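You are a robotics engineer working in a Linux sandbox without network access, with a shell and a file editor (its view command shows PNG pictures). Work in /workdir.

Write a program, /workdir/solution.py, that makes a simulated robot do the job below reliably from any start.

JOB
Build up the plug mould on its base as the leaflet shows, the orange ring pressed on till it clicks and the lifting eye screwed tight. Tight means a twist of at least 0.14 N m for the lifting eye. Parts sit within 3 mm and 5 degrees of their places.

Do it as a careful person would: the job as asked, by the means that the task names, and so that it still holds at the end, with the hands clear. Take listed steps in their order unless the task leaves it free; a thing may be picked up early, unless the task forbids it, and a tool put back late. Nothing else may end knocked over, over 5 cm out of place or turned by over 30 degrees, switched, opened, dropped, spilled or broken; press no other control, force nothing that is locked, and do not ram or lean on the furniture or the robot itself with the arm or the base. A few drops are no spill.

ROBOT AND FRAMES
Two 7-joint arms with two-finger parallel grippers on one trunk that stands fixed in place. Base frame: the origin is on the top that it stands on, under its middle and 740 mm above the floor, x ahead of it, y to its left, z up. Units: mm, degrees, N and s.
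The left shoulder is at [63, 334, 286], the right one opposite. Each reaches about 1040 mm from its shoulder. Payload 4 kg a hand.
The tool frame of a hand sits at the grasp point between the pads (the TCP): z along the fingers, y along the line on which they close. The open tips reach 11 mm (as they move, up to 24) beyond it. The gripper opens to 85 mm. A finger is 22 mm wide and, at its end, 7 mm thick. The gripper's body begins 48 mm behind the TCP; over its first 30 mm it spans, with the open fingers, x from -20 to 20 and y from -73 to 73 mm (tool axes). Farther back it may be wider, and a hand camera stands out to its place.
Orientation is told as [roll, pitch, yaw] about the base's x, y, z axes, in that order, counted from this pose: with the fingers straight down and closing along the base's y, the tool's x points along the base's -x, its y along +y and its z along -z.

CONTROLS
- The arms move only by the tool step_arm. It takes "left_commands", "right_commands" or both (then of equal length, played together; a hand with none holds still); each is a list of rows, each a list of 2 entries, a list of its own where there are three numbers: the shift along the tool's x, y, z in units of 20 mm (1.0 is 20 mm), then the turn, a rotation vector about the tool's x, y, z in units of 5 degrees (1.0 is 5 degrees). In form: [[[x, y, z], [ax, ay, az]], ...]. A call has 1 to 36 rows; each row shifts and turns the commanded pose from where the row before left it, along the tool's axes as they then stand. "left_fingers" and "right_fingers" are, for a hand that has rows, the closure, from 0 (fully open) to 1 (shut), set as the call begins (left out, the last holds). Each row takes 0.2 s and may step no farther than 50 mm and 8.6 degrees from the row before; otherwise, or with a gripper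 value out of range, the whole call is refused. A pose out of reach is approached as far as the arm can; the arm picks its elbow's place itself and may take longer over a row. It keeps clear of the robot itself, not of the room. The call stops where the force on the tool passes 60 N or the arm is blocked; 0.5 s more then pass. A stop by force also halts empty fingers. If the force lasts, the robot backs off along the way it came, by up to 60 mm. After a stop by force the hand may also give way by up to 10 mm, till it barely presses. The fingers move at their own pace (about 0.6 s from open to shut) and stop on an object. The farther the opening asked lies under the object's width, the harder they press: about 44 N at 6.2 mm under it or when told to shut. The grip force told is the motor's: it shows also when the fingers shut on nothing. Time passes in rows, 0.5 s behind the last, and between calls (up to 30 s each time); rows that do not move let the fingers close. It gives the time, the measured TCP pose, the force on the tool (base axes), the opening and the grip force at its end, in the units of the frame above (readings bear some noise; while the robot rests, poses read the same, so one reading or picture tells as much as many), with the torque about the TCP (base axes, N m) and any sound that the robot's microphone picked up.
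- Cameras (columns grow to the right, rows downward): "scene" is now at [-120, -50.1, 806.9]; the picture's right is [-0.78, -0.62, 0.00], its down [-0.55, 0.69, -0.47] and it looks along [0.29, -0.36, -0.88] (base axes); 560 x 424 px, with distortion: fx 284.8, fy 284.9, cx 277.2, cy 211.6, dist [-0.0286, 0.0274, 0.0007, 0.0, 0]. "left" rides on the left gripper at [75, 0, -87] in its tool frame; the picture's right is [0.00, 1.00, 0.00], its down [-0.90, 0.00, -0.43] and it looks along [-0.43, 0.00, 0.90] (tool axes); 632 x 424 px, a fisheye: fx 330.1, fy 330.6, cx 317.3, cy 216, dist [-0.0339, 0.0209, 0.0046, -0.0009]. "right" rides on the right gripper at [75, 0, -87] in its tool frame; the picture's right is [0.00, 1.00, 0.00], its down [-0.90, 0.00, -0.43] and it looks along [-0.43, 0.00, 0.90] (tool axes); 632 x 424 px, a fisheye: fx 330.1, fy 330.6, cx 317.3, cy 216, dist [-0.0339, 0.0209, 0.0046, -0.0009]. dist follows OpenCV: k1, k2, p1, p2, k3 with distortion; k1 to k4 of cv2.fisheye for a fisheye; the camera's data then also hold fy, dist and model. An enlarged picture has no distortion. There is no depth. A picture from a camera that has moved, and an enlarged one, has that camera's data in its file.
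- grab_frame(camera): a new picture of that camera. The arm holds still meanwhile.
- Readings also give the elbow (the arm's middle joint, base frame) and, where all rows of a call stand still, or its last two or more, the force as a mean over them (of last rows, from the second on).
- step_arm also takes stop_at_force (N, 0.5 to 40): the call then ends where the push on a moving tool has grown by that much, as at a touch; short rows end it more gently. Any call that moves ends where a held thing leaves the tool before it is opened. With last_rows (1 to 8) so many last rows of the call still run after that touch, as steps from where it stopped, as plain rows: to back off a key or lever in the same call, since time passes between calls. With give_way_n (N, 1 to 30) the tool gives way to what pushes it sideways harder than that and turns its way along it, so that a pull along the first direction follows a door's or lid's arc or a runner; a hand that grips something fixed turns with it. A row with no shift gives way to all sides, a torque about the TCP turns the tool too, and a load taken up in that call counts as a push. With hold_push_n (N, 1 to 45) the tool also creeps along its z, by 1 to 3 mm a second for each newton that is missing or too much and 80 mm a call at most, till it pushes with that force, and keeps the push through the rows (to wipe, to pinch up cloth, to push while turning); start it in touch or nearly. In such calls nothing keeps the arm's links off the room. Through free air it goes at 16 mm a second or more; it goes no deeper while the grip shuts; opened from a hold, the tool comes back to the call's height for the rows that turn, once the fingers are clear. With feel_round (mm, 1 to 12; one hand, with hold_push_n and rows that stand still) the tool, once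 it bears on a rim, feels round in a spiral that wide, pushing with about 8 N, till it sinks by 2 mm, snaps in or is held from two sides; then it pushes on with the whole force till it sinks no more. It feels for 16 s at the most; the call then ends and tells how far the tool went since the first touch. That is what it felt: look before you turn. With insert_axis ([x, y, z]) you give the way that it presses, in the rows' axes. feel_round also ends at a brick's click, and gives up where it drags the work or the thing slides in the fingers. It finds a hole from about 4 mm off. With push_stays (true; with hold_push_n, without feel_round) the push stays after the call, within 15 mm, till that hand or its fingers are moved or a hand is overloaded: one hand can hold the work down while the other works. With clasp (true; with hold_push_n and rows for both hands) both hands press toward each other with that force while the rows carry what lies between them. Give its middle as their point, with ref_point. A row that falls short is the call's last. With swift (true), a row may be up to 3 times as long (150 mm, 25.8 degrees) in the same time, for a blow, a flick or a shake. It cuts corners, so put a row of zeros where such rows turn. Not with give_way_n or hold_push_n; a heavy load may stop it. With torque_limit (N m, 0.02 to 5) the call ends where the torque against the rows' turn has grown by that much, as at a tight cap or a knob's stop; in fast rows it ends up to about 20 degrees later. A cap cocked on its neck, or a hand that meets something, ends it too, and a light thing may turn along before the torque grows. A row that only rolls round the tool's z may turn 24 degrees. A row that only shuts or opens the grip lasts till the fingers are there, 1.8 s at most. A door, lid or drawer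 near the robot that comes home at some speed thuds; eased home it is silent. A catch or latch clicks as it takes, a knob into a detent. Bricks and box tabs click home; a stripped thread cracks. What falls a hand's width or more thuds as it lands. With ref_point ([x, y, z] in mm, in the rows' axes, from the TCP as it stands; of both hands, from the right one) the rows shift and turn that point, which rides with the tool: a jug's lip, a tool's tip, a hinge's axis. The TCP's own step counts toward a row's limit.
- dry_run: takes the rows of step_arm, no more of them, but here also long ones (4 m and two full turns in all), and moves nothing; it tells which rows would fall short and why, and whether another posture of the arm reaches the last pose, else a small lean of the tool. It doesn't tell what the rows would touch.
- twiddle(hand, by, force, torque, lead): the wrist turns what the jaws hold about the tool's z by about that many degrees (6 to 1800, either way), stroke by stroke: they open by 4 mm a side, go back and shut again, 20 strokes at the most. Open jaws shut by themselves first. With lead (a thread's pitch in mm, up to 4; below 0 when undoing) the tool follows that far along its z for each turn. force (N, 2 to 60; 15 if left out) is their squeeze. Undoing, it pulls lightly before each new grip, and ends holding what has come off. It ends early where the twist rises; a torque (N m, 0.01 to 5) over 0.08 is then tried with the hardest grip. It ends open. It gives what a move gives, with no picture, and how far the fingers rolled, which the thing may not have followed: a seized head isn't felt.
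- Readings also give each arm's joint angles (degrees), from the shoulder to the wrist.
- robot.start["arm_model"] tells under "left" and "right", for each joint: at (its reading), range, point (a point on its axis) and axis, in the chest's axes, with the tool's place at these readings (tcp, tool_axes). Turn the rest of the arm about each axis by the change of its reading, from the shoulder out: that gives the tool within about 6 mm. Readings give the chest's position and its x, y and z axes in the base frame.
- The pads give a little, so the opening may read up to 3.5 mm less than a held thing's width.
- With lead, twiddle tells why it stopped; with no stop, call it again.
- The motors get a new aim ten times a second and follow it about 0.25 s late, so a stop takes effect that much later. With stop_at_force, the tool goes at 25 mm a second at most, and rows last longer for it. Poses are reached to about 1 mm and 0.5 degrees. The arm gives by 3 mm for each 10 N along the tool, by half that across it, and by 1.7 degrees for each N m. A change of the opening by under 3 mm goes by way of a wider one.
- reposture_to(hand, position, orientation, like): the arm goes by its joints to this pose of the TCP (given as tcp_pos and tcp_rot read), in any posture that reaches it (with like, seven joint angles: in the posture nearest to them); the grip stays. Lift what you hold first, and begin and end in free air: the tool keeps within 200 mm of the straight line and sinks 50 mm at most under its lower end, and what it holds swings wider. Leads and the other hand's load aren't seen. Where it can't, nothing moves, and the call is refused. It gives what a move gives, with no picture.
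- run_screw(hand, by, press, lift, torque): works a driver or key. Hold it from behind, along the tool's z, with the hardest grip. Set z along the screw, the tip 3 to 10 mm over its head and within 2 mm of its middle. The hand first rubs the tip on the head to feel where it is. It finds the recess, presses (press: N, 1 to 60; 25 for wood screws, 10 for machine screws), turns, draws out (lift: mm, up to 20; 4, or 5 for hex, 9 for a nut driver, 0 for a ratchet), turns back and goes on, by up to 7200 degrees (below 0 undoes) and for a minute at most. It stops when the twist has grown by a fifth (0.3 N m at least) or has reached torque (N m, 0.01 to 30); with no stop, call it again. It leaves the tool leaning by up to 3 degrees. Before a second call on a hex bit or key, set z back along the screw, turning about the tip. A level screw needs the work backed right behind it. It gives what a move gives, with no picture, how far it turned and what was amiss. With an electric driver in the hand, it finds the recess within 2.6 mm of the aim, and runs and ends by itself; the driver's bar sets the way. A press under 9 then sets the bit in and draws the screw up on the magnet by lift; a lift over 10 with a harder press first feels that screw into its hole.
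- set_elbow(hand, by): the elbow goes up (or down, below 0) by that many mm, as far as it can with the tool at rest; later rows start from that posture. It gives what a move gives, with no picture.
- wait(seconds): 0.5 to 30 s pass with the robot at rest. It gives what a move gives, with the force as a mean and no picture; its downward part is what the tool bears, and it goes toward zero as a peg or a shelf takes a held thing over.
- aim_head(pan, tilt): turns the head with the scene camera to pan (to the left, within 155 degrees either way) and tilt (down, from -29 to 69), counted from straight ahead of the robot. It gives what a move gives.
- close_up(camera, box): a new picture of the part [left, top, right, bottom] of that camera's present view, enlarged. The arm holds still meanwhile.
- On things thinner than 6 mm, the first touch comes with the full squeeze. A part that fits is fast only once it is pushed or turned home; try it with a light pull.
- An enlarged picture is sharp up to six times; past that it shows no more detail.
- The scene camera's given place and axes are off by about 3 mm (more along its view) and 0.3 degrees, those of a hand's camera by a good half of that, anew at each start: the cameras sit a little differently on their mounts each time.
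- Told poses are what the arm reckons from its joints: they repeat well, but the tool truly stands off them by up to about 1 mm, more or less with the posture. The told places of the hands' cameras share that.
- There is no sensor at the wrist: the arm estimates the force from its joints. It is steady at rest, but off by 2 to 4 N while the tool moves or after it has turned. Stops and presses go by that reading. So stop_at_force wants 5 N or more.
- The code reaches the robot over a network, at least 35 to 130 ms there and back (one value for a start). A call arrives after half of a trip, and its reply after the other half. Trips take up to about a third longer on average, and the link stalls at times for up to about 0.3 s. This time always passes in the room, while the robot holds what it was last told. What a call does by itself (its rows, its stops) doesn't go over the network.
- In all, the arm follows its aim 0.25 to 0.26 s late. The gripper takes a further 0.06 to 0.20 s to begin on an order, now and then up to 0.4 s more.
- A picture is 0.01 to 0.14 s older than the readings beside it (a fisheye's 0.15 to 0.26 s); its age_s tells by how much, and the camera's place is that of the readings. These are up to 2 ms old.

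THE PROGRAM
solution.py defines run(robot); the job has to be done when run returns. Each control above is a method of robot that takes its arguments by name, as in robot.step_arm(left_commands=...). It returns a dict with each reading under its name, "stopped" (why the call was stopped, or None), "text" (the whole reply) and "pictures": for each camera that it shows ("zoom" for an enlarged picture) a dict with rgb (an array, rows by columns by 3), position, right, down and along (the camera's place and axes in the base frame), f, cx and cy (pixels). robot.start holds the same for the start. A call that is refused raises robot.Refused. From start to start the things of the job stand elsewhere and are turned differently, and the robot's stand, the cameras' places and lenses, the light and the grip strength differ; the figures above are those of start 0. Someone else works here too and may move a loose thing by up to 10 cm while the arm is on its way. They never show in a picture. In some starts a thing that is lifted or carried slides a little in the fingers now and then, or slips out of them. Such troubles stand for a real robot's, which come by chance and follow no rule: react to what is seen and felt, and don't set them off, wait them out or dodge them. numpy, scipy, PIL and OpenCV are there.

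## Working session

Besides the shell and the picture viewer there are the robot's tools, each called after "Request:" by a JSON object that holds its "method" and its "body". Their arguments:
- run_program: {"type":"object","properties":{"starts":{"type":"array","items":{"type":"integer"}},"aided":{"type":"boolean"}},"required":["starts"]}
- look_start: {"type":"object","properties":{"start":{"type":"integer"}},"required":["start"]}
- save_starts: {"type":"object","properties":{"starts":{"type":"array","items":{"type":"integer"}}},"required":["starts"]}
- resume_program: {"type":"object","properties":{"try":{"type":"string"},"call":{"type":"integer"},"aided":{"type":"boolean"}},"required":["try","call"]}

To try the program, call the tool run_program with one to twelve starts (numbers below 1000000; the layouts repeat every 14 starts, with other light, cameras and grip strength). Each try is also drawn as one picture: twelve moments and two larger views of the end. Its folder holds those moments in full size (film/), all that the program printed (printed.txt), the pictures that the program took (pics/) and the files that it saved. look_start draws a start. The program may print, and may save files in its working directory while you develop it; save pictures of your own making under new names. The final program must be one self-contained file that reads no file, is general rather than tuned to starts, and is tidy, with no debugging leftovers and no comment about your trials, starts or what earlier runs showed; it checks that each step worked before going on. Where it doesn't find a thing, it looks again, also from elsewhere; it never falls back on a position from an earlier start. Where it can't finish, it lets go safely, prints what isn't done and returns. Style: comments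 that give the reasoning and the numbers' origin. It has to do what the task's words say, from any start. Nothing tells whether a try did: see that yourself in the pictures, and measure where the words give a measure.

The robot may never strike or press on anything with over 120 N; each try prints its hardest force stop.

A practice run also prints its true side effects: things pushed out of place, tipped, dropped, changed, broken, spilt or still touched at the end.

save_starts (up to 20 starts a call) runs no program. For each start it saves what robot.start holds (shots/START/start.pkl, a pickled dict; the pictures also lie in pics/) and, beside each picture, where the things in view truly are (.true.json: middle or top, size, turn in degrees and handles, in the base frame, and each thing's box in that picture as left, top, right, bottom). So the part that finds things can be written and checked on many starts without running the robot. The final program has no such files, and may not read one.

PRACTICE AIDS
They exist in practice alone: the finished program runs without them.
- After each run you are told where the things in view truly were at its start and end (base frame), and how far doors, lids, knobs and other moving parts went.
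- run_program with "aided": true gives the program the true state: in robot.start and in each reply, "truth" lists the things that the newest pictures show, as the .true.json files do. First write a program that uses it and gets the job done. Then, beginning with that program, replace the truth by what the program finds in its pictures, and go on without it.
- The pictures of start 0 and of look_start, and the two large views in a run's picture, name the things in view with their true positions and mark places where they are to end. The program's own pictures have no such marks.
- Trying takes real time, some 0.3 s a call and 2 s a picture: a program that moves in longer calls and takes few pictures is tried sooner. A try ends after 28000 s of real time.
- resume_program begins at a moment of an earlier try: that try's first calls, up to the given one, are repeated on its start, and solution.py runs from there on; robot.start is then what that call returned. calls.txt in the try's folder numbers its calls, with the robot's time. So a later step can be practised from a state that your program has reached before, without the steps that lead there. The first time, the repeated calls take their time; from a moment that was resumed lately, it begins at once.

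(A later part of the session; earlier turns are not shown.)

```bash
cd /workdir && cat src/50_kin.py src/55_arm.py src/60_plan.py
```

```text
# ---------------------------------------------------------------- the arms' reach

def about(axis, angles):
    """Rotation matrices about y (axis 1) or z (axis 2) for an array of angles."""
    vectors = np.zeros((np.size(angles), 3))
    vectors[:, axis] = np.ravel(angles)
    return Rotation.from_rotvec(vectors, degrees=True).as_matrix()


def three_angles(R):
    """a, b, c with R = Rz(a) Ry(b) Rz(c)."""
    return np.degrees([np.arctan2(R[:, 1, 2], R[:, 0, 2]), np.arccos(np.clip(R[:, 2, 2], -1, 1)),
                       np.arctan2(R[:, 2, 1], -R[:, 2, 0])])


def other_branch(angles, where):
    return np.where(where, [wrap(angles[0] + 180), -angles[1], wrap(angles[2] + 180)], angles)


class Linkage:
    """An arm as a ball shoulder, a hinge elbow and a ball wrist. That leaves out side
    offsets of some 20 mm, which the margins of the plans cover."""

    def __init__(self, model, chest):
        points = apply(chest, model["point"])
        self.shoulder = np.append(points[0, :2], points[1, 2])
        self.upper, self.fore = norm(points[3] - points[1]), norm(points[5] - points[3])
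        self.hand = norm(apply(chest, model["tcp"]) - points[5])
        self.sign = -np.sign(model["axis"][0][2])  # the arms are mirror images

    def solve(self, tools, swivel):
        """Joint angles, elbows and wrists for tool poses; swivel turns the elbow out of
        the upright plane through shoulder and wrist. Also the shoulder-wrist distance."""
        wrist = tools[:, :3, 3] - self.hand * tools[:, :3, 2]
        span = norm(wrist - self.shoulder)
        out = unit(wrist - self.shoulder)
        up = unit((0, 0, 1) - out * out[:, 2:])
        angle = np.radians(np.broadcast_to(swivel, len(tools)))[:, None]
        bulge = np.cos(angle) * up + np.sin(angle) * np.cross(out, up)
        run = (self.upper ** 2 - self.fore ** 2 + span ** 2) / (2 * span)
        rise = np.sqrt(np.maximum(self.upper ** 2 - run ** 2, 1))
        elbow = self.shoulder + run[:, None] * out + rise[:, None] * bulge
        upper, fore = unit(elbow - self.shoulder), unit(wrist - elbow)
        hinge = unit(np.cross(upper, fore))
        frame = np.stack([np.cross(hinge, upper), hinge, upper], 2)
        bend = np.degrees(np.arccos(np.clip((upper * fore).sum(1), -1, 1)))
        first = three_angles(frame)
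        first = other_branch(first, np.abs(first[2]) > 90)
        last = three_angles((frame @ about(1, bend)).transpose(0, 2, 1)
                            @ tools[:, :3, :3] @ about(2, 180))
        s = self.sign
        joints = np.stack([-s * first[0], first[1], s * first[2], bend,
                           s * last[0], last[1], s * last[2]], 1)
        return joints, elbow, wrist, span

    def forward(self, joints):
        """Tool poses, elbows and wrists for rows of joint angles."""
        q, s = np.atleast_2d(joints).T, self.sign
        upper = about(2, -s * q[0]) @ about(1, q[1]) @ about(2, s * q[2])
        fore = upper @ about(1, q[3])
        tools = np.tile(np.eye(4), (q.shape[1], 1, 1))
        tools[:, :3, :3] = fore @ about(2, s * q[4]) @ about(1, q[5]) @ about(2, s * q[6] - 180)
        elbow = self.shoulder + self.upper * upper[:, :, 2]
        wrist = elbow + self.fore * fore[:, :, 2]
        tools[:, :3, 3] = wrist + self.hand * tools[:, :3, 2]
        return tools, elbow, wrist


def squeeze(margin, wanted):
    """The cost of a margin: 0 from the wanted size on, 1 at nothing, endless below."""
    return np.where(margin < 0, np.inf, np.maximum(1 - margin / wanted, 0) ** 2)

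# ---------------------------------------------------------------- moving an arm

DOWN = np.diag([-1.0, 1.0, -1.0])  # the tool's axes at roll, pitch and yaw 0
STILL = [[0, 0, 0], [0, 0, 0]]
ALOFT = 215  # moves by the joints may sink 50 mm, and nothing on the bench is over 140 high

# Balls that cover the hand and the wrist, in the tool frame: centre and radius.
HAND_BALLS = np.array([(0, -30, -10, 25), (0, 30, -10, 25), (0, -45, -65, 35), (0, 45, -65, 35),
                       (0, 0, -125, 50), (80, 0, -100, 25), (56, -25, -153, 30), (56, 25, -153, 30),
                       (0, 0, -185, 45), (0, 0, -245, 45)], float)


class Trouble(Exception):
    """A step did not work out."""


class Arm:
    """One arm with its camera. Both arms share one dict of the newest readings."""

    def __init__(self, robot, hand, readings):
        self.robot, self.hand, self.readings = robot, hand, readings
        chest = pose(readings["chest position"], np.transpose(readings["chest axes"]))
        self.linkage = Linkage(readings["arm_model"][hand], chest)
        self.ranges = np.array(readings["arm_model"][hand]["range"], float)
        self.lens = readings["pictures"][hand]
        self.mount = np.zeros(6)
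        self.other = None
        self.sounds = ""
        self.rest = self.joints  # where it waits while the other arm works

    def read(self, name):
        return np.array(self.readings[f"{self.hand}_{name}"], float)

    @property
    def tool(self):
        axes = Rotation.from_euler("xyz", self.read("tcp_rot"), degrees=True).as_matrix()
        return pose(self.read("tcp_pos"), axes @ DOWN)

    @property
    def joints(self):
        return self.read("joint angles")

    @property
    def gap(self):
        return float(self.read("finger_gap"))

    def call(self, control, **arguments):
        try:
            reply = getattr(self.robot, control)(**arguments)
        except self.robot.Refused as refusal:
            raise Trouble(f"{control} was refused: {refusal}") from None
        if "t" in reply:
            self.readings.update(reply)
        self.sounds += f" {reply.get('heard', '')}"
        log_call(self, control, arguments, reply)  # DEBUG
        return reply

    # ---- what it can reach

    def posture_cost(self, tools, joints, elbow, wrist, ground, load=()):
        """How tight postures are; endless where they are out of reach or would touch."""
        shoulder, far = self.linkage.shoulder, self.other.linkage.shoulder
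        # The elbow's two stops leave 235 to 735 mm between shoulder and wrist.
        span = norm(wrist - shoulder)
        cost = squeeze(span - 246, 50) + squeeze(733 - span, 29)
        slack = np.minimum(joints - self.ranges[:, 0], self.ranges[:, 1] - joints)
        cost += squeeze(slack[:, [0, 1, 2, 4, 6]] - 12, 25).sum(1) + squeeze(slack[:, 5] - 4, 12)
        cost += squeeze(np.abs(joints[:, 5]) - 12, 20)  # a straight wrist would have to spin

        held = np.vstack([HAND_BALLS, *load])
        hand = (tools[:, :3, :3] @ held[:, :3].T + tools[:, :3, 3:]).transpose(0, 2, 1)
        limb = np.stack([wrist + share * (elbow - wrist) for share in (0, 0.33, 0.67, 1)], 1)
        balls, radii = np.hstack([hand, limb]), np.append(held[:, 3], [48] * 4)
        tool, (its_elbow,), (its_wrist,) = self.other.linkage.forward(self.other.rest)
        trunk = [(np.array([0.0, 0, 0]), np.array([0.0, 0, 70]), 52),
                 (np.array([-55.0, 0, 100]), np.array([-55.0, 0, 900]), 25)]
        posts = [(top - (0, 0, 95), top, 55) for top in (shoulder, far)]
        limbs = [(far, its_elbow, 52), (its_elbow, its_wrist, 48), (its_wrist, tool[0, :3, 3], 80)]
        gaps = [(segment_distance(balls, a, b) - radii - r).min(1) for a, b, r in trunk + posts + limbs]
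        gaps.append((segment_distance(hand, shoulder, elbow[:, None]) - held[:, 3] - 50).min(1))
        cost += squeeze(np.min(gaps, 0) - 18, 35)
        clear = ground.over(ground.limbs, np.hstack([hand[:, 8:10], limb])).min(1)
        return cost + squeeze(clear - 55, 30)

    def strain(self, tools, ground, load=()):
        """Cost and joint angles of tool poses, for each of some places of the elbow."""
        swivels = np.repeat((0, -15, 15, -30, 30), len(tools))
        tools = np.tile(tools, (5, 1, 1))
        joints, elbow, wrist, _ = self.linkage.solve(tools, swivels)
        cost = self.posture_cost(tools, joints, elbow, wrist, ground, load) + np.abs(swivels) / 40
        return cost.reshape(5, -1), joints.reshape(5, -1, 7)

    def aloft(self, tool, most=ALOFT):
        """A pose high over this one; nearer to the shoulder, if the arm is stretched."""
        tool = raised(tool, np.clip(ALOFT - tool[2, 3], 0, most))
        out = apply(tool, (0, 0, -self.linkage.hand)) - self.linkage.shoulder
        spare = np.sqrt(max(720 ** 2 - out[2] ** 2, 1)) - norm(out[:2])
        return shifted(tool, min(spare, 0) * unit(out * (1, 1, 0)))

    # ---- moving

    def rows(self, poses, stride, turning):
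        """Rows of step_arm from where the tool is through the poses."""
        rows, last = [], self.tool
        for goal in poses:
            distance, angle = apart(last, goal)
            count, start = int(max(distance / stride, angle / turning)) + 1, last
            for share in np.arange(1, count + 1) / count:
                here, last = last, between(start, goal, share)
                step = inverse(here) @ last
                rows.append([(step[:3, 3] / 20).tolist(), (turn_of(step) / 5).tolist()])
        return rows

    def play(self, rows, gap=None, **options):
        """Plays rows; tells why they were stopped, if they were."""
        if gap is not None:
            options[f"{self.hand}_fingers"] = float(np.clip(1 - gap / OPEN, 0, 1))
        for first in range(0, len(rows), 36):
            reply = self.call("step_arm", **{f"{self.hand}_commands": rows[first:first + 36]}, **options)
            if "left the tool" in (reply["stopped"] or ""):
                raise Trouble("the part has slipped out of the fingers")
            if reply["stopped"]:
                return reply["stopped"]
        return None

    def move(self, *poses, stride=30, turning=7, gap=None):
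        """Through free air. A last still row lets the arm settle."""
        stopped = self.play(self.rows(poses, stride, turning) + [STILL], gap)
        # Rows add to the commanded pose, which a push may have left off the measured one.
        if not stopped and apart(self.tool, poses[-1])[0] > 5:  # it may just be late
            note("late", self.tool[:3, 3] - poses[-1][:3, 3], self.read("contact_force"))  # DEBUG
            stopped = self.play([STILL] * 3)
            note("late", self.tool[:3, 3] - poses[-1][:3, 3], self.read("contact_force"))  # DEBUG
        if not stopped and 1.5 < apart(self.tool, poses[-1])[0] < 25:
            stopped = self.play(self.rows(poses[-1:], stride, turning) + [STILL])
        distance, angle = apart(self.tool, poses[-1])
        if stopped or distance > 5 or angle > 3:
            raise Trouble(f"the {self.hand} arm did not get there: {stopped or 'out of reach'}")

    def feel(self, *poses, force, stride=4):
        """Slowly, till a touch; tells whether there was one."""
        return self.play(self.rows(poses, stride, 3), stop_at_force=force)

    def grip(self, gap):
        if abs(gap - self.gap) > 1:
            self.play([STILL] * 2, gap)

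    def reaches(self, *poses):
        """Whether the robot itself finds this way within reach."""
        rows = self.rows(poses, 1e4, 60)
        return "short" not in self.call("dry_run", **{f"{self.hand}_commands": rows})["text"]

    def swing(self, tool, joints):
        """By the joints, high over the bench, into the posture that was planned."""
        angles = Rotation.from_matrix(tool[:3, :3] @ DOWN).as_euler("xyz", degrees=True)
        stopped = self.call("reposture_to", hand=self.hand, position=tool[:3, 3].tolist(),
                            orientation=angles.tolist(), like=np.asarray(joints).tolist())["stopped"]
        if stopped:
            raise Trouble(f"the {self.hand} arm was stopped: {stopped}")

    def rise(self):
        if self.tool[2, 3] < ALOFT - 5:
            self.move(self.aloft(self.tool, 40), self.aloft(self.tool), stride=40)

    # ---- looking

    def view(self, picture, tool=None, load=()):
        """The place of the camera comes from the readings: that told with a picture is less exact."""
        tool = self.tool if tool is None else tool
        view = View(picture, tool @ CAMERA, self.mount)
        view.hiders = [(finger_shape(self.gap), tool), (body_shape(self.gap), tool),
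                       *((shape, tool @ hold) for shape, hold in load)]
        return view

    def look(self, points=None):
        """A picture, enlarged round the points if there are any."""
        if points is None:
            return self.view(self.call("grab_frame", camera=self.hand)["pictures"][self.hand])
        whole = self.view(self.lens)
        uv = np.clip(whole.project(points), 0, whole.size)
        # Past six times, an enlarged picture shows no more.
        half = np.clip(np.ptp(uv, axis=0).max() / 2, whole.size[0] / 11, whole.size / 2)
        middle = np.clip((uv.min(0) + uv.max(0)) / 2, half, whole.size - half)
        box = [int(v) for v in (*(middle - half), *(middle + half))]
        return self.view(self.call("close_up", camera=self.hand, box=box)["pictures"]["zoom"])

    def calibrate(self):
        """Finds how the camera sits on its mount, from how it shows the open fingers."""
        marks = jaw_marks()
        picture = self.call("close_up", camera=self.hand, box=[
            int(v) for v in np.tile(self.lens["rgb"].shape[1::-1], 2) * (0.24, 0.45, 0.76, 1)])
        view = View(picture["pictures"]["zoom"], CAMERA)
        # The spreads are those of the same 29 cameras.
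        T, score = seek(view, marks, np.eye(4), (3, 3, 6, 0, 0, 0), (1,) * 6,
                        (1, 1, 2.2, 0.2, 0.2, 0.2), CAMERA)
        if score > 0.6:
            error = inverse(T @ CAMERA) @ CAMERA
            self.mount[:] = *error[:3, 3], *turn_of(error)
        note("calibrate", self.hand, self.mount, score)  # DEBUG
        return score > 0.6

# ---------------------------------------------------------------- planning

TILTS = (0, 8, 16, 23, 30, 37, 44)  # leans of the gripper about its closing line
APPROACH, RELEASE = 12, 8           # how much wider than the part the fingers open
SWEEP = 40                          # the same, to turn back past the eye's 33 mm ring


def grasps(kind):
    """Tool poses in a part's frame, with the width there and a cost. The pads stay flat on
    the part's sides, so the gripper can lean only about its closing line. With a lean
    above 0 the camera is on the upper side, where it is out of the way and sees more."""
    for (yaw, width, feet), sense in itertools.product(kind.grips, (0, 180)[:1 + (kind.period == 360)]):
        for tilt, (rank, foot) in itertools.product(
                sorted({s * t for t in TILTS for s in BOTH}), enumerate(feet)):
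            side, axes = (1 if tilt >= 0 else -1), turn((0, tilt, 0)) @ DOWN
            # The pad's lowest corner is set so that the middle of the contact is on the axis.
            corner = np.array([side * 11 * (1 - abs(tilt) / 55), 0, foot])
            grasp = flat(0, 0, 0, yaw + sense) @ pose(corner - axes @ (-11 * side, 0, tip(width)), axes)
            yield grasp, width, (tilt / 35) ** 2 * (1 if tilt >= 0 else 2.5) + 0.35 * rank + (
                3 * (kind.threaded and yaw > 0))  # on its round rim the eye could roll out of the pads


def spins(period):
    """The turns about a part's axis that leave it as it is."""
    return np.array([flat(0, 0, 0, a) for a in range(0, 360, period or 15)])


def hand_cost(ground, tools, width, gap):
    """How tight it is for the hand with the fingers anywhere between width and gap."""
    fingers, body = ground.room(tools, gap)
    return squeeze(fingers - (tip(width) - tip(gap)) - 0.7, 1) + squeeze(body - 4, 12)


def column_cost(arm, ground, tools):
    """Cost of going straight down to tool poses, with the best place of the elbow."""
    costs = [arm.strain(tools + pose((0, 0, height)) - np.eye(4), ground)[0] for height in (0, 48)]
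    return np.maximum(*costs).min(0)


def hold_costs(arms, options, places, extra, ground, near=None):
    """The cost for each arm, grasp and place of the part, with the fingers opened by extra.
    near is the ground for the hand, where the part itself belongs to it."""
    tools = np.array([places @ grasp for grasp, _, _ in options])
    costs = np.array([[hand_cost(near or ground, row, width, width + extra)
                       for row, (_, width, _) in zip(tools, options)]] * len(arms))
    for arm, cost in zip(arms, costs):
        free = np.isfinite(cost)
        if free.any():
            cost[free] += column_cost(arm, ground, tools[free])
    return costs


# A part is taken at part.T @ spin @ grasp and goes to place, in the frame of host. Without
# a host, the place is on the bench.
Plan = collections.namedtuple("Plan", "cost part arm width grasp spin host place")


def load_balls(shape, hold):
    """Balls over a held part, in the tool frame: the robot does not know of it."""
    corners = shape.corners(np.eye(4))
    low, high = corners.min(0), corners.max(0)
    radius = norm(high[1:] - low[1:]) / 2
    ends = [(x, 0, (low[2] + high[2]) / 2) for x in (0.7 * low[0], 0.7 * high[0])]
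    return [np.append(centre, radius) for centre in apply(hold, ends)]


def carry_path(arm, start, end, shape, hold, ground):
    """Tool poses that carry a part 25 mm over all else, turning it only about the upright
    where it can. It tries both ways round and some bows away from the shoulder."""
    change = end[:3, :3] @ start[:3, :3].T
    swing = np.degrees(np.arctan2(change[1, 0] - change[0, 1], change[0, 0] + change[1, 1]))
    outward = unit(((start[:3, 3] + end[:3, 3]) / 2 - arm.linkage.shoulder) * (1, 1, 0))
    points = np.vstack([envelope(shape, hold), *(p[::3] for p in hand_points(round(arm.gap)))])
    shares, best = np.linspace(0, 1, 25), (np.inf, None)
    for angle, bow in itertools.product((swing, swing - 360 * np.sign(swing)), (0, 50, 100, 160, -50)):
        unturned = pose(end[:3, 3], turn((0, 0, -angle)) @ end[:3, :3])
        path = np.array([between(start, unturned, share) for share in shares])
        path[:, :3, :3] = about(2, angle * shares) @ path[:, :3, :3]
        path[:, :3, 3] += np.outer(bow * np.sin(np.pi * shares), outward)
        lift = np.maximum(25 - ground.above(ground.limbs, path, points), 0)
        path[:, 2, 3] += [lift[max(i - 2, 0):i + 3].max() for i in range(len(path))]
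        cost, joints = arm.strain(path, ground, load_balls(shape, hold))
        cost = np.minimum(cost, 6)  # the robot is asked about the best path in any case
        cost[np.abs(np.diff(joints, axis=1)).max((1, 2)) > 50] = np.inf  # a joint would flip
        cost = (cost.max(1) + cost.mean(1)).min() + abs(bow) / 200 + abs(angle) / 360
        if cost < best[0]:
            best = cost, path
    return best[1]


def vantages(arms, ground, spot, distance):
    """Poses high over the bench from which a hand's camera looks at spot, best first."""
    cameras, costs = [], []
    for slant, bearing, roll in itertools.product((0, 10, 20, 30, 40), range(0, 360, 30), range(0, 360, 30)):
        if slant or not bearing:
            axes = turn((0, 0, bearing)) @ turn((0, slant, 0)) @ turn((0, 0, roll)) @ DOWN
            # The fingers fill the picture's lower part, so the spot goes above its middle.
            cameras.append(pose(spot - distance * axes[:, 2], axes @ turn((-8, 0, 0))))
            costs.append((slant / 25) ** 2)
    cameras = np.array(cameras)
    tools = cameras @ inverse(CAMERA)
    costs += squeeze(tools[:, 2, 3] - ALOFT, 1) + squeeze(ground.room(tools, OPEN)[1] - 40, 30)
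    for arm in arms:  # the shoulders hang over the bench and must not hide the spot
        post = arm.linkage.shoulder - np.array([(0, 0, drop) for drop in (0, 60, 120)])
        costs += squeeze(segment_distance(post[:, None], cameras[:, :3, 3], spot).min(0) - 60, 70)
    found = []
    for arm in arms:
        cost, joints = arm.strain(tools, ground)
        cost = cost + costs + np.abs(joints - arm.joints).max(2) / 300
        for elbow, n in zip(*np.unravel_index(np.argsort(cost, axis=None)[:4], cost.shape)):
            if np.isfinite(cost[elbow, n]):
                found.append((cost[elbow, n], arm, tools[n], joints[elbow, n]))
    return [entry[1:] for entry in sorted(found, key=lambda entry: entry[0])]
```

```bash
cd /workdir && cat src/70_find.py src/75_load.py
```

```text
# ---------------------------------------------------------------- finding things

class Thing:
    """A loose thing and its pose, which is None while nobody knows where it is."""

    def __init__(self, name):
        self.name, self.kind, self.T = name, KINDS[name], None
        self.shape = self.kind.shape
        self.confirmed = False  # whether a second search found it at the same place


def around(shape, T, margin):
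    """Points that frame a thing with a margin."""
    corners = shape.corners(T)
    return corners + margin * unit(corners - corners.mean(0))


def flipped(T):
    return T @ flat(0, 0, 0, 180)


def colour_fit(view, kind, shape, T):
    """1 if the picture has the thing's colour there, down to 0 if it has another."""
    if kind.hue:
        return min(view.hue_share(shape, T, kind.hue) / 0.25, 1)
    return np.clip(2 - max(view.hue_share(shape, T, hue) for hue in HUES) / 0.2, 0, 1)


def patches(view, kind):
    """Upright poses under the patches of a small thing's hue."""
    count, _, stats, middles = cv2.connectedComponentsWithStats(view.hued(kind.hue).astype(np.uint8))
    rays, eye = view.rays(middles), view.camera[:3, 3]
    spots = eye + rays * ((eye[2] - kind.height / 2) / np.maximum(-rays[:, 2], 0.3))[:, None]
    width = np.ptp(kind.shape.corners(np.eye(4))[:, 0])
    return [flat(*spots[n, :2]) for n in range(1, count)
            if 0.3 < np.sqrt(stats[n, cv2.CC_STAT_AREA]) / view.scale(spots[n]) / width < 1.5]


def sightings(view, kind, shape, hiders):
    """Where a picture may show a thing that stands on the bench, the likeliest first."""
    seeds = scan(view, shape, np.eye(4), kind.period, 5)
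    if kind.hue and not kind.period:
        seeds += patches(view, kind)
    found = []
    for T in seeds:
        corners = apply(T, skin(Shape().box(*np.sort(shape.corners(np.eye(4)), 0)[[0, -1]]), 30))
        if (view.contains(view.project(corners)) & ~view.hidden(corners)).mean() < 0.7:
            continue
        T, score = fit(view, shape, T, (10, 10, 1.5, 0.2, 0.2, 10 if kind.period else 0.01),
                       hiders=hiders, widths=(2.5, 1.5, 1, 0.7))
        found.append((score * colour_fit(view, kind, shape, T), T))
    return sorted(found, key=lambda f: -f[0])


def measure(view, kind, shape, T, hiders=(), reach=4.0):
    """The exact pose of a resting thing near T, and how well the picture bears it out."""
    turning = 4 if kind.period else 0
    T, score = seek(view, shape, T, (reach, reach, 0, 0, 0, turning), (1.3, 1.3, 1, 1, 1, 2),
                    (reach, reach, 1.2, 0.25, 0.25, turning + 0.01), hiders=hiders)
    return T, score * colour_fit(view, kind, shape, T)


def levelled(T, like):
    """T at the height and the tilt of another pose: things rest on the bench."""
    change = T[:3, :3] @ like[:3, :3].T
    yaw = np.degrees(np.arctan2(change[1, 0], change[0, 0]))
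    return pose((*T[:2, 3], like[2, 3]), turn((0, 0, yaw)) @ like[:3, :3])


class Bench:
    """What is known of the bench, and the ways to look at it."""

    def __init__(self, robot):
        readings = dict(robot.start)
        self.arms = [Arm(robot, hand, readings) for hand in ("left", "right")]
        self.arms[0].other, self.arms[1].other = self.arms[::-1]
        self.calibrated = set()
        self.done = 0
        self.mould = Thing("base")  # the base with all that has been built on it
        self.mould.shape = Shape().join(self.mould.shape, np.zeros(3))
        self.holder = Thing("holder")
        self.parts = [Thing(name) for name, _ in LEAFLET]  # those that are still loose
        self.racked = {}  # part: its place in the holder
        for name, place in RACK:
            part = next(p for p in self.parts if p.name == name and p not in self.racked)
            self.racked[part] = pose(place)

    def solids(self, *without):
        return [(thing.shape, thing.T) for thing in (self.mould, self.holder, *self.parts)
                if thing.T is not None and thing not in without]

    def ground(self, *without):
        room = [] if self.mould.T is None else [(surroundings(), self.mould.T)]
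        foot = Shape().post(0, 0, 0, 30, 55)  # of the robot's trunk
        return Ground([(foot, np.eye(4)), *room, *self.solids(*without)])

    # ---- getting about

    def choose_rest(self, arm, bearings):
        """The arm is to wait high up, turned out by the first of the bearings that is free."""
        ground, outward = self.ground(), np.sign(arm.linkage.shoulder[1])
        for bearing in bearings:
            tool = flat(*arm.linkage.shoulder[:2], 0, outward * bearing) @ flat(430, 0, 330, 180)
            joints, elbow, wrist, _ = arm.linkage.solve(tool[None] @ pose(rot=DOWN), 0)
            if ground.over(ground.limbs, np.array([tool[:3, 3], wrist[0], elbow[0]])).min() > 150:
                arm.rest = joints[0]
                return

    def park(self, arm):
        if np.abs(arm.joints - arm.rest).max() > 15:
            arm.rise()
            arm.swing(arm.linkage.forward(arm.rest)[0][0], arm.rest)

    def travel(self, arm, tool, joints):
        """Brings the empty hand to a pose aloft, with the other arm out of the way."""
        self.park(arm.other)
        arm.rise()
        log_swing(self, arm, joints)  # DEBUG
        arm.swing(tool, joints)
        arm.grip(OPEN)
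        if arm.hand not in self.calibrated and arm.calibrate():
            self.calibrated.add(arm.hand)

    def visit(self, spot, distance, arms=None):
        """Aims a hand's camera at a spot and tells which arm that is, if one can."""
        for arm, tool, joints in vantages(arms or self.arms, self.ground(), np.array(spot), distance)[:4]:
            try:
                self.travel(arm, tool, joints)
                return arm
            except Trouble as trouble:
                print(f"Looking from elsewhere: {trouble}")
        return None

    # ---- looking for things

    def outline_of(self, thing):
        """The holder is known best by the parts that stand in it."""
        if thing is not self.holder:
            return thing.shape
        shape = Shape().join(thing.shape, np.zeros(3))
        for part, place in self.racked.items():
            shape.join(part.shape, place[:3, 3])
        return shape

    def settle_on(self, thing, T):
        thing.T = T
        if thing is self.holder:
            for part, place in self.racked.items():
                part.T = T @ place

    def spot(self, arm, view, thing):
        """Looks for a thing in a wide picture and checks what it finds in an enlarged one."""
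        shape, kind = self.outline_of(thing), thing.kind
        others = self.solids(thing, *(self.racked if thing is self.holder else ()))
        taken = Ground(others)
        seen = [(score, T) for score, T in sightings(view, kind, shape, others)
                if score > 0.25 and taken.over(taken.fingers, T[:3, 3]) > -5]
        for first, T in seen[:3]:
            close = arm.look(around(shape, T, 15))
            fits = [measure(close, kind, shape, guess, others)
                    for guess in ([T, flipped(T)] if kind.period == 360 else [T])]
            if thing is self.holder:  # its outline is nearly the same both ways round
                fits = [(T, score * (1 + sum(close.hue_share(part.shape, T @ place, part.kind.hue)
                                             for part, place in self.racked.items() if part.kind.hue)))
                        for T, score in fits]
            T, score = max(fits, key=lambda f: f[1])
            note("spot", thing.name, T, first, [f[1] for f in fits])  # DEBUG
            show("spot " + thing.name, close, [(shape, T)])  # DEBUG
            if score > 0.5:
                self.settle_on(thing, levelled(T, np.eye(4)))
                return True
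        return False

    def missing(self):
        things = [self.mould, self.holder, *(p for p in self.parts if p not in self.racked)]
        return sorted((t for t in things if t.T is None),
                      key=lambda t: -np.ptp(t.shape.corners(np.eye(4))[:, 0]))

    def search(self, spots, distance, wanted=None, arms=None):
        """Looks at spot after spot till the wanted things, or all, have been found."""
        for spot in spots:
            if not set(self.missing()) & set(wanted or self.missing()):
                break
            arm = self.visit(spot, distance, arms)
            if arm:
                view = arm.look()
                show("search", view, [])  # DEBUG
                for thing in self.missing():
                    self.spot(arm, view, thing)

    def survey(self):
        """Finds the base near where the head is looking, and all else round the base."""
        head = self.arms[0].readings["pictures"]["scene"]
        eye, along = np.array(head["position"]), np.array(head["along"])
        gaze = eye - along * eye[2] / along[2]
        near, far = sorted(self.arms, key=lambda arm: norm(arm.linkage.shoulder - gaze))
        self.choose_rest(far, [0])
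        middle = (gaze + near.tool[:3, 3]) * (0.5, 0.5, 0)
        self.search(middle + [(0, 0, 0), (150, 0, 0), (80, 180, 0), (80, -180, 0), (280, 0, 0)],
                    420, [self.mould], [near])
        if self.mould.T is None:
            raise Trouble("the base was not found")
        self.choose_rest(near, [60, 45, 30, 15, 0])
        self.search(self.overview(), 380)

    def overview(self):
        """Spots from which the bench between the yellow tapes can be seen."""
        return apply(self.mould.T, [(190, 30, 0), (-190, 20, 0), (0, -60, 0), (170, 150, 0), (-170, 150, 0),
                                    (250, -120, 0), (-220, -120, 0), (320, 50, 0), (0, 150, 0)])


# ---------------------------------------------------------------- a part in the fingers

def doubted(change, usual, doubt):
    """The part of a measured change that is put down to an error of the size doubt. Changes
    are of the usual size as a rule, but one that is far beyond both is believed."""
    spread = usual ** 2 + max(change ** 2 - 4 * (usual ** 2 + doubt ** 2), 0)
    return change * doubt ** 2 / (spread + doubt ** 2)


def hover(tool, width, top):
    """The tool raised so that the fingertips are 22 mm over a height."""
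    lowest = apply(tool, hand_points(round(width))[0])[:, 2].min()
    return raised(tool, max(top + 22 - lowest, 0))


class Load:
    """A part that an arm holds. hold is its pose in the tool frame."""

    def __init__(self, arm, part, width, hold):
        self.arm, self.part, self.width, self.hold = arm, part, width, hold

    @property
    def T(self):
        return self.arm.tool @ self.hold

    @property
    def lost(self):
        return self.arm.gap < self.width - 4.5  # the pads give by up to 3.5 mm

    def tool_for(self, T):
        return T @ inverse(self.hold)

    def seen(self, hiders=()):
        """The part's pose as the camera shows it. Between flat pads it can only slide along
        them and swing about the closing line."""
        if self.lost:
            raise Trouble(f"the {self.part.name} has slipped out of the fingers")
        arm, was, hue, shape = self.arm, self.T, self.part.kind.hue, self.part.shape.lifted()
        pads = arm.tool @ pose((0, 0, tip(self.width) - 6))
        # Right beside the pads, their edges would be taken for the part's.
        hiders = [*hiders, (finger_shape(arm.gap - 2.5), arm.tool)]

        def merit(T):
            """A small slide is likelier, and the hue tells a spring's last coil from the others."""
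            slide = norm(shape.corners(T) - shape.corners(was)).max()
            inside = view.covered(shape, T)
            return 1.5 * (inside & hued).sum() / (inside | hued).sum() - 0.02 * min(slide, 6)

        for slide, swing, step in ((4, 9, 1), (14, 24, 1.6)):
            view = arm.look(around(shape, was, 4 + slide))
            hued = view.hued(hue) if hue else False
            T, score = seek(view, shape, was, (slide, 0, slide, 0, swing, 0),
                            (step, 1, step, 1, 1.5 * step, 1),
                            (slide / 2, 0.25, slide / 2, 0.25, swing / 2, 0.25), pads, hiders, 5, merit)
            show("held " + self.part.name, view, [(shape, T)], was)  # DEBUG
            note("held", self.part.name, (inverse(self.arm.tool) @ T - self.hold)[:3, 3], turn_of(inverse(self.arm.tool) @ T @ inverse(self.hold))[1], score, self.arm.gap, true_off(self.part, was))  # DEBUG
            if score > 0.6:
                break
        if self.part.kind.rough > 0.5: T, score = was, 1  # DEBUG
        return T, score, view.camera[:3, 3]

    def measure(self):
        """Finds how the part sits in the fingers now."""
        T, score, eye = self.seen()
        if score < 0.4:
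            raise Trouble(f"the {self.part.name} sits askew in the fingers")
        # One picture tells the distance and the tilt of a small part only by its size, so
        # these count only as far as they stand out from the doubt about that size.
        tool, kind = self.arm.tool, self.part.kind
        middle = (0, 0, kind.height / 2)
        sight = apply(T, middle) - eye
        depth = (apply(T, middle) - apply(self.T, middle)) @ unit(sight)
        tilt = turn_of(inverse(tool) @ T @ inverse(self.hold))[1]
        size = np.ptp(kind.shape.corners(np.eye(4)), axis=0)
        T = moved(T, (0, 0, 0, 0, -doubted(tilt, 1.0, np.degrees(2 * kind.rough / size.max())), 0),
                  pose(apply(T, middle), tool[:3, :3]))
        T = shifted(T, -unit(sight) * doubted(depth, 0.7, norm(sight) * kind.rough / size[:2].max()))
        self.hold = inverse(tool) @ T

    def carry(self, end, ground):
        """To a tool pose: on a low path with the part upright, or else high and by the joints."""
        arm = self.arm
        path = carry_path(arm, arm.tool, end, self.part.shape, self.hold, ground)
        if path is not None and arm.reaches(*path[::2], end):
            arm.move(raised(arm.tool, max(path[0, 2, 3] - arm.tool[2, 3], 0)), *path[1:], end)
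            return
        note("carry by joints", path is None)  # DEBUG
        arm.rise()
        aloft = arm.aloft(end)
        cost, joints = arm.strain(np.array([aloft, end]), ground)
        arm.swing(aloft, joints[cost.sum(1).argmin(), 0])
        arm.move(raised(end, 30), end)

    def outlook(self, host, place, ground):
        """A pose near the part's place from which the camera sees the host past the part."""
        arm, shape = self.arm, self.part.shape
        over = raised(self.tool_for(host.T @ place), self.part.kind.entry + 20)
        points = np.vstack([envelope(shape, self.hold), *hand_points(round(self.width))])
        best = (-np.inf, over)
        for along, across in itertools.product((0, -35, 35), (0, -35, 35, -70, 70)):
            aside = along * unit(over[:3, 0] * (1, 1, 0)) + across * over[:3, 1]
            way = np.array([shifted(over, share * aside) for share in np.linspace(0, 1, 6)])
            tool = raised(way[-1], max(0, 20 - ground.above(ground.body, way[1:], points).min()))
            _, edges, _, _, weights = arm.view(arm.lens, tool, [(shape, self.hold)]).edges(host.shape, host.T)
            upper = edges[:, 2] > place[2, 3] - 15  # the edges that belong to the part's seat
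            merit = (3 * np.log(min(weights[upper].sum(), 260) + 1) - norm(aside) / 70
                     - arm.strain(tool[None], ground, load_balls(shape, self.hold))[0].min())
            if merit > best[0]:
                best = merit, tool
        return best[1]

    def lower(self, goal, beyond=1.5):
        """Lowers the part toward goal till it touches; tells how far it stays above that. A
        push of some 20 N makes parts slide in the fingers, and the reading is off by up to 4."""
        arm, tool, left = self.arm, self.tool_for(goal), np.inf
        for _ in range(6):
            touched = arm.feel(raised(tool, -beyond), force=11, stride=2)
            before, left = left, arm.tool[2, 3] - tool[2, 3]
            note("down", bool(touched), arm.tool[:3, 3] - tool[:3, 3], turn_of(arm.tool @ inverse(tool)), arm.read("contact_force"))  # DEBUG
            if not touched or left < 1.5 or left > before - 1.5:
                break
            # After a stop the hand has given way to the side, so it goes on from there.
            tool = shifted(tool, (arm.tool[:3, 3] - tool[:3, 3]) * (1, 1, 0))
        return left

    def feel_round(self):
        """Lets the robot search for the guide on whose rim the part has come down."""
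        self.arm.play([STILL] * 3, feel_round=4, hold_push_n=9, insert_axis=(-self.arm.tool[2, :3]).tolist())

    def release(self):
        """Opens and rises straight up, past the part."""
        arm, top = self.arm, self.part.shape.corners(self.T)[:, 2].max()
        arm.grip(self.width + RELEASE)
        arm.move(hover(arm.tool, self.width, top), stride=12)
        arm.grip(OPEN)
```

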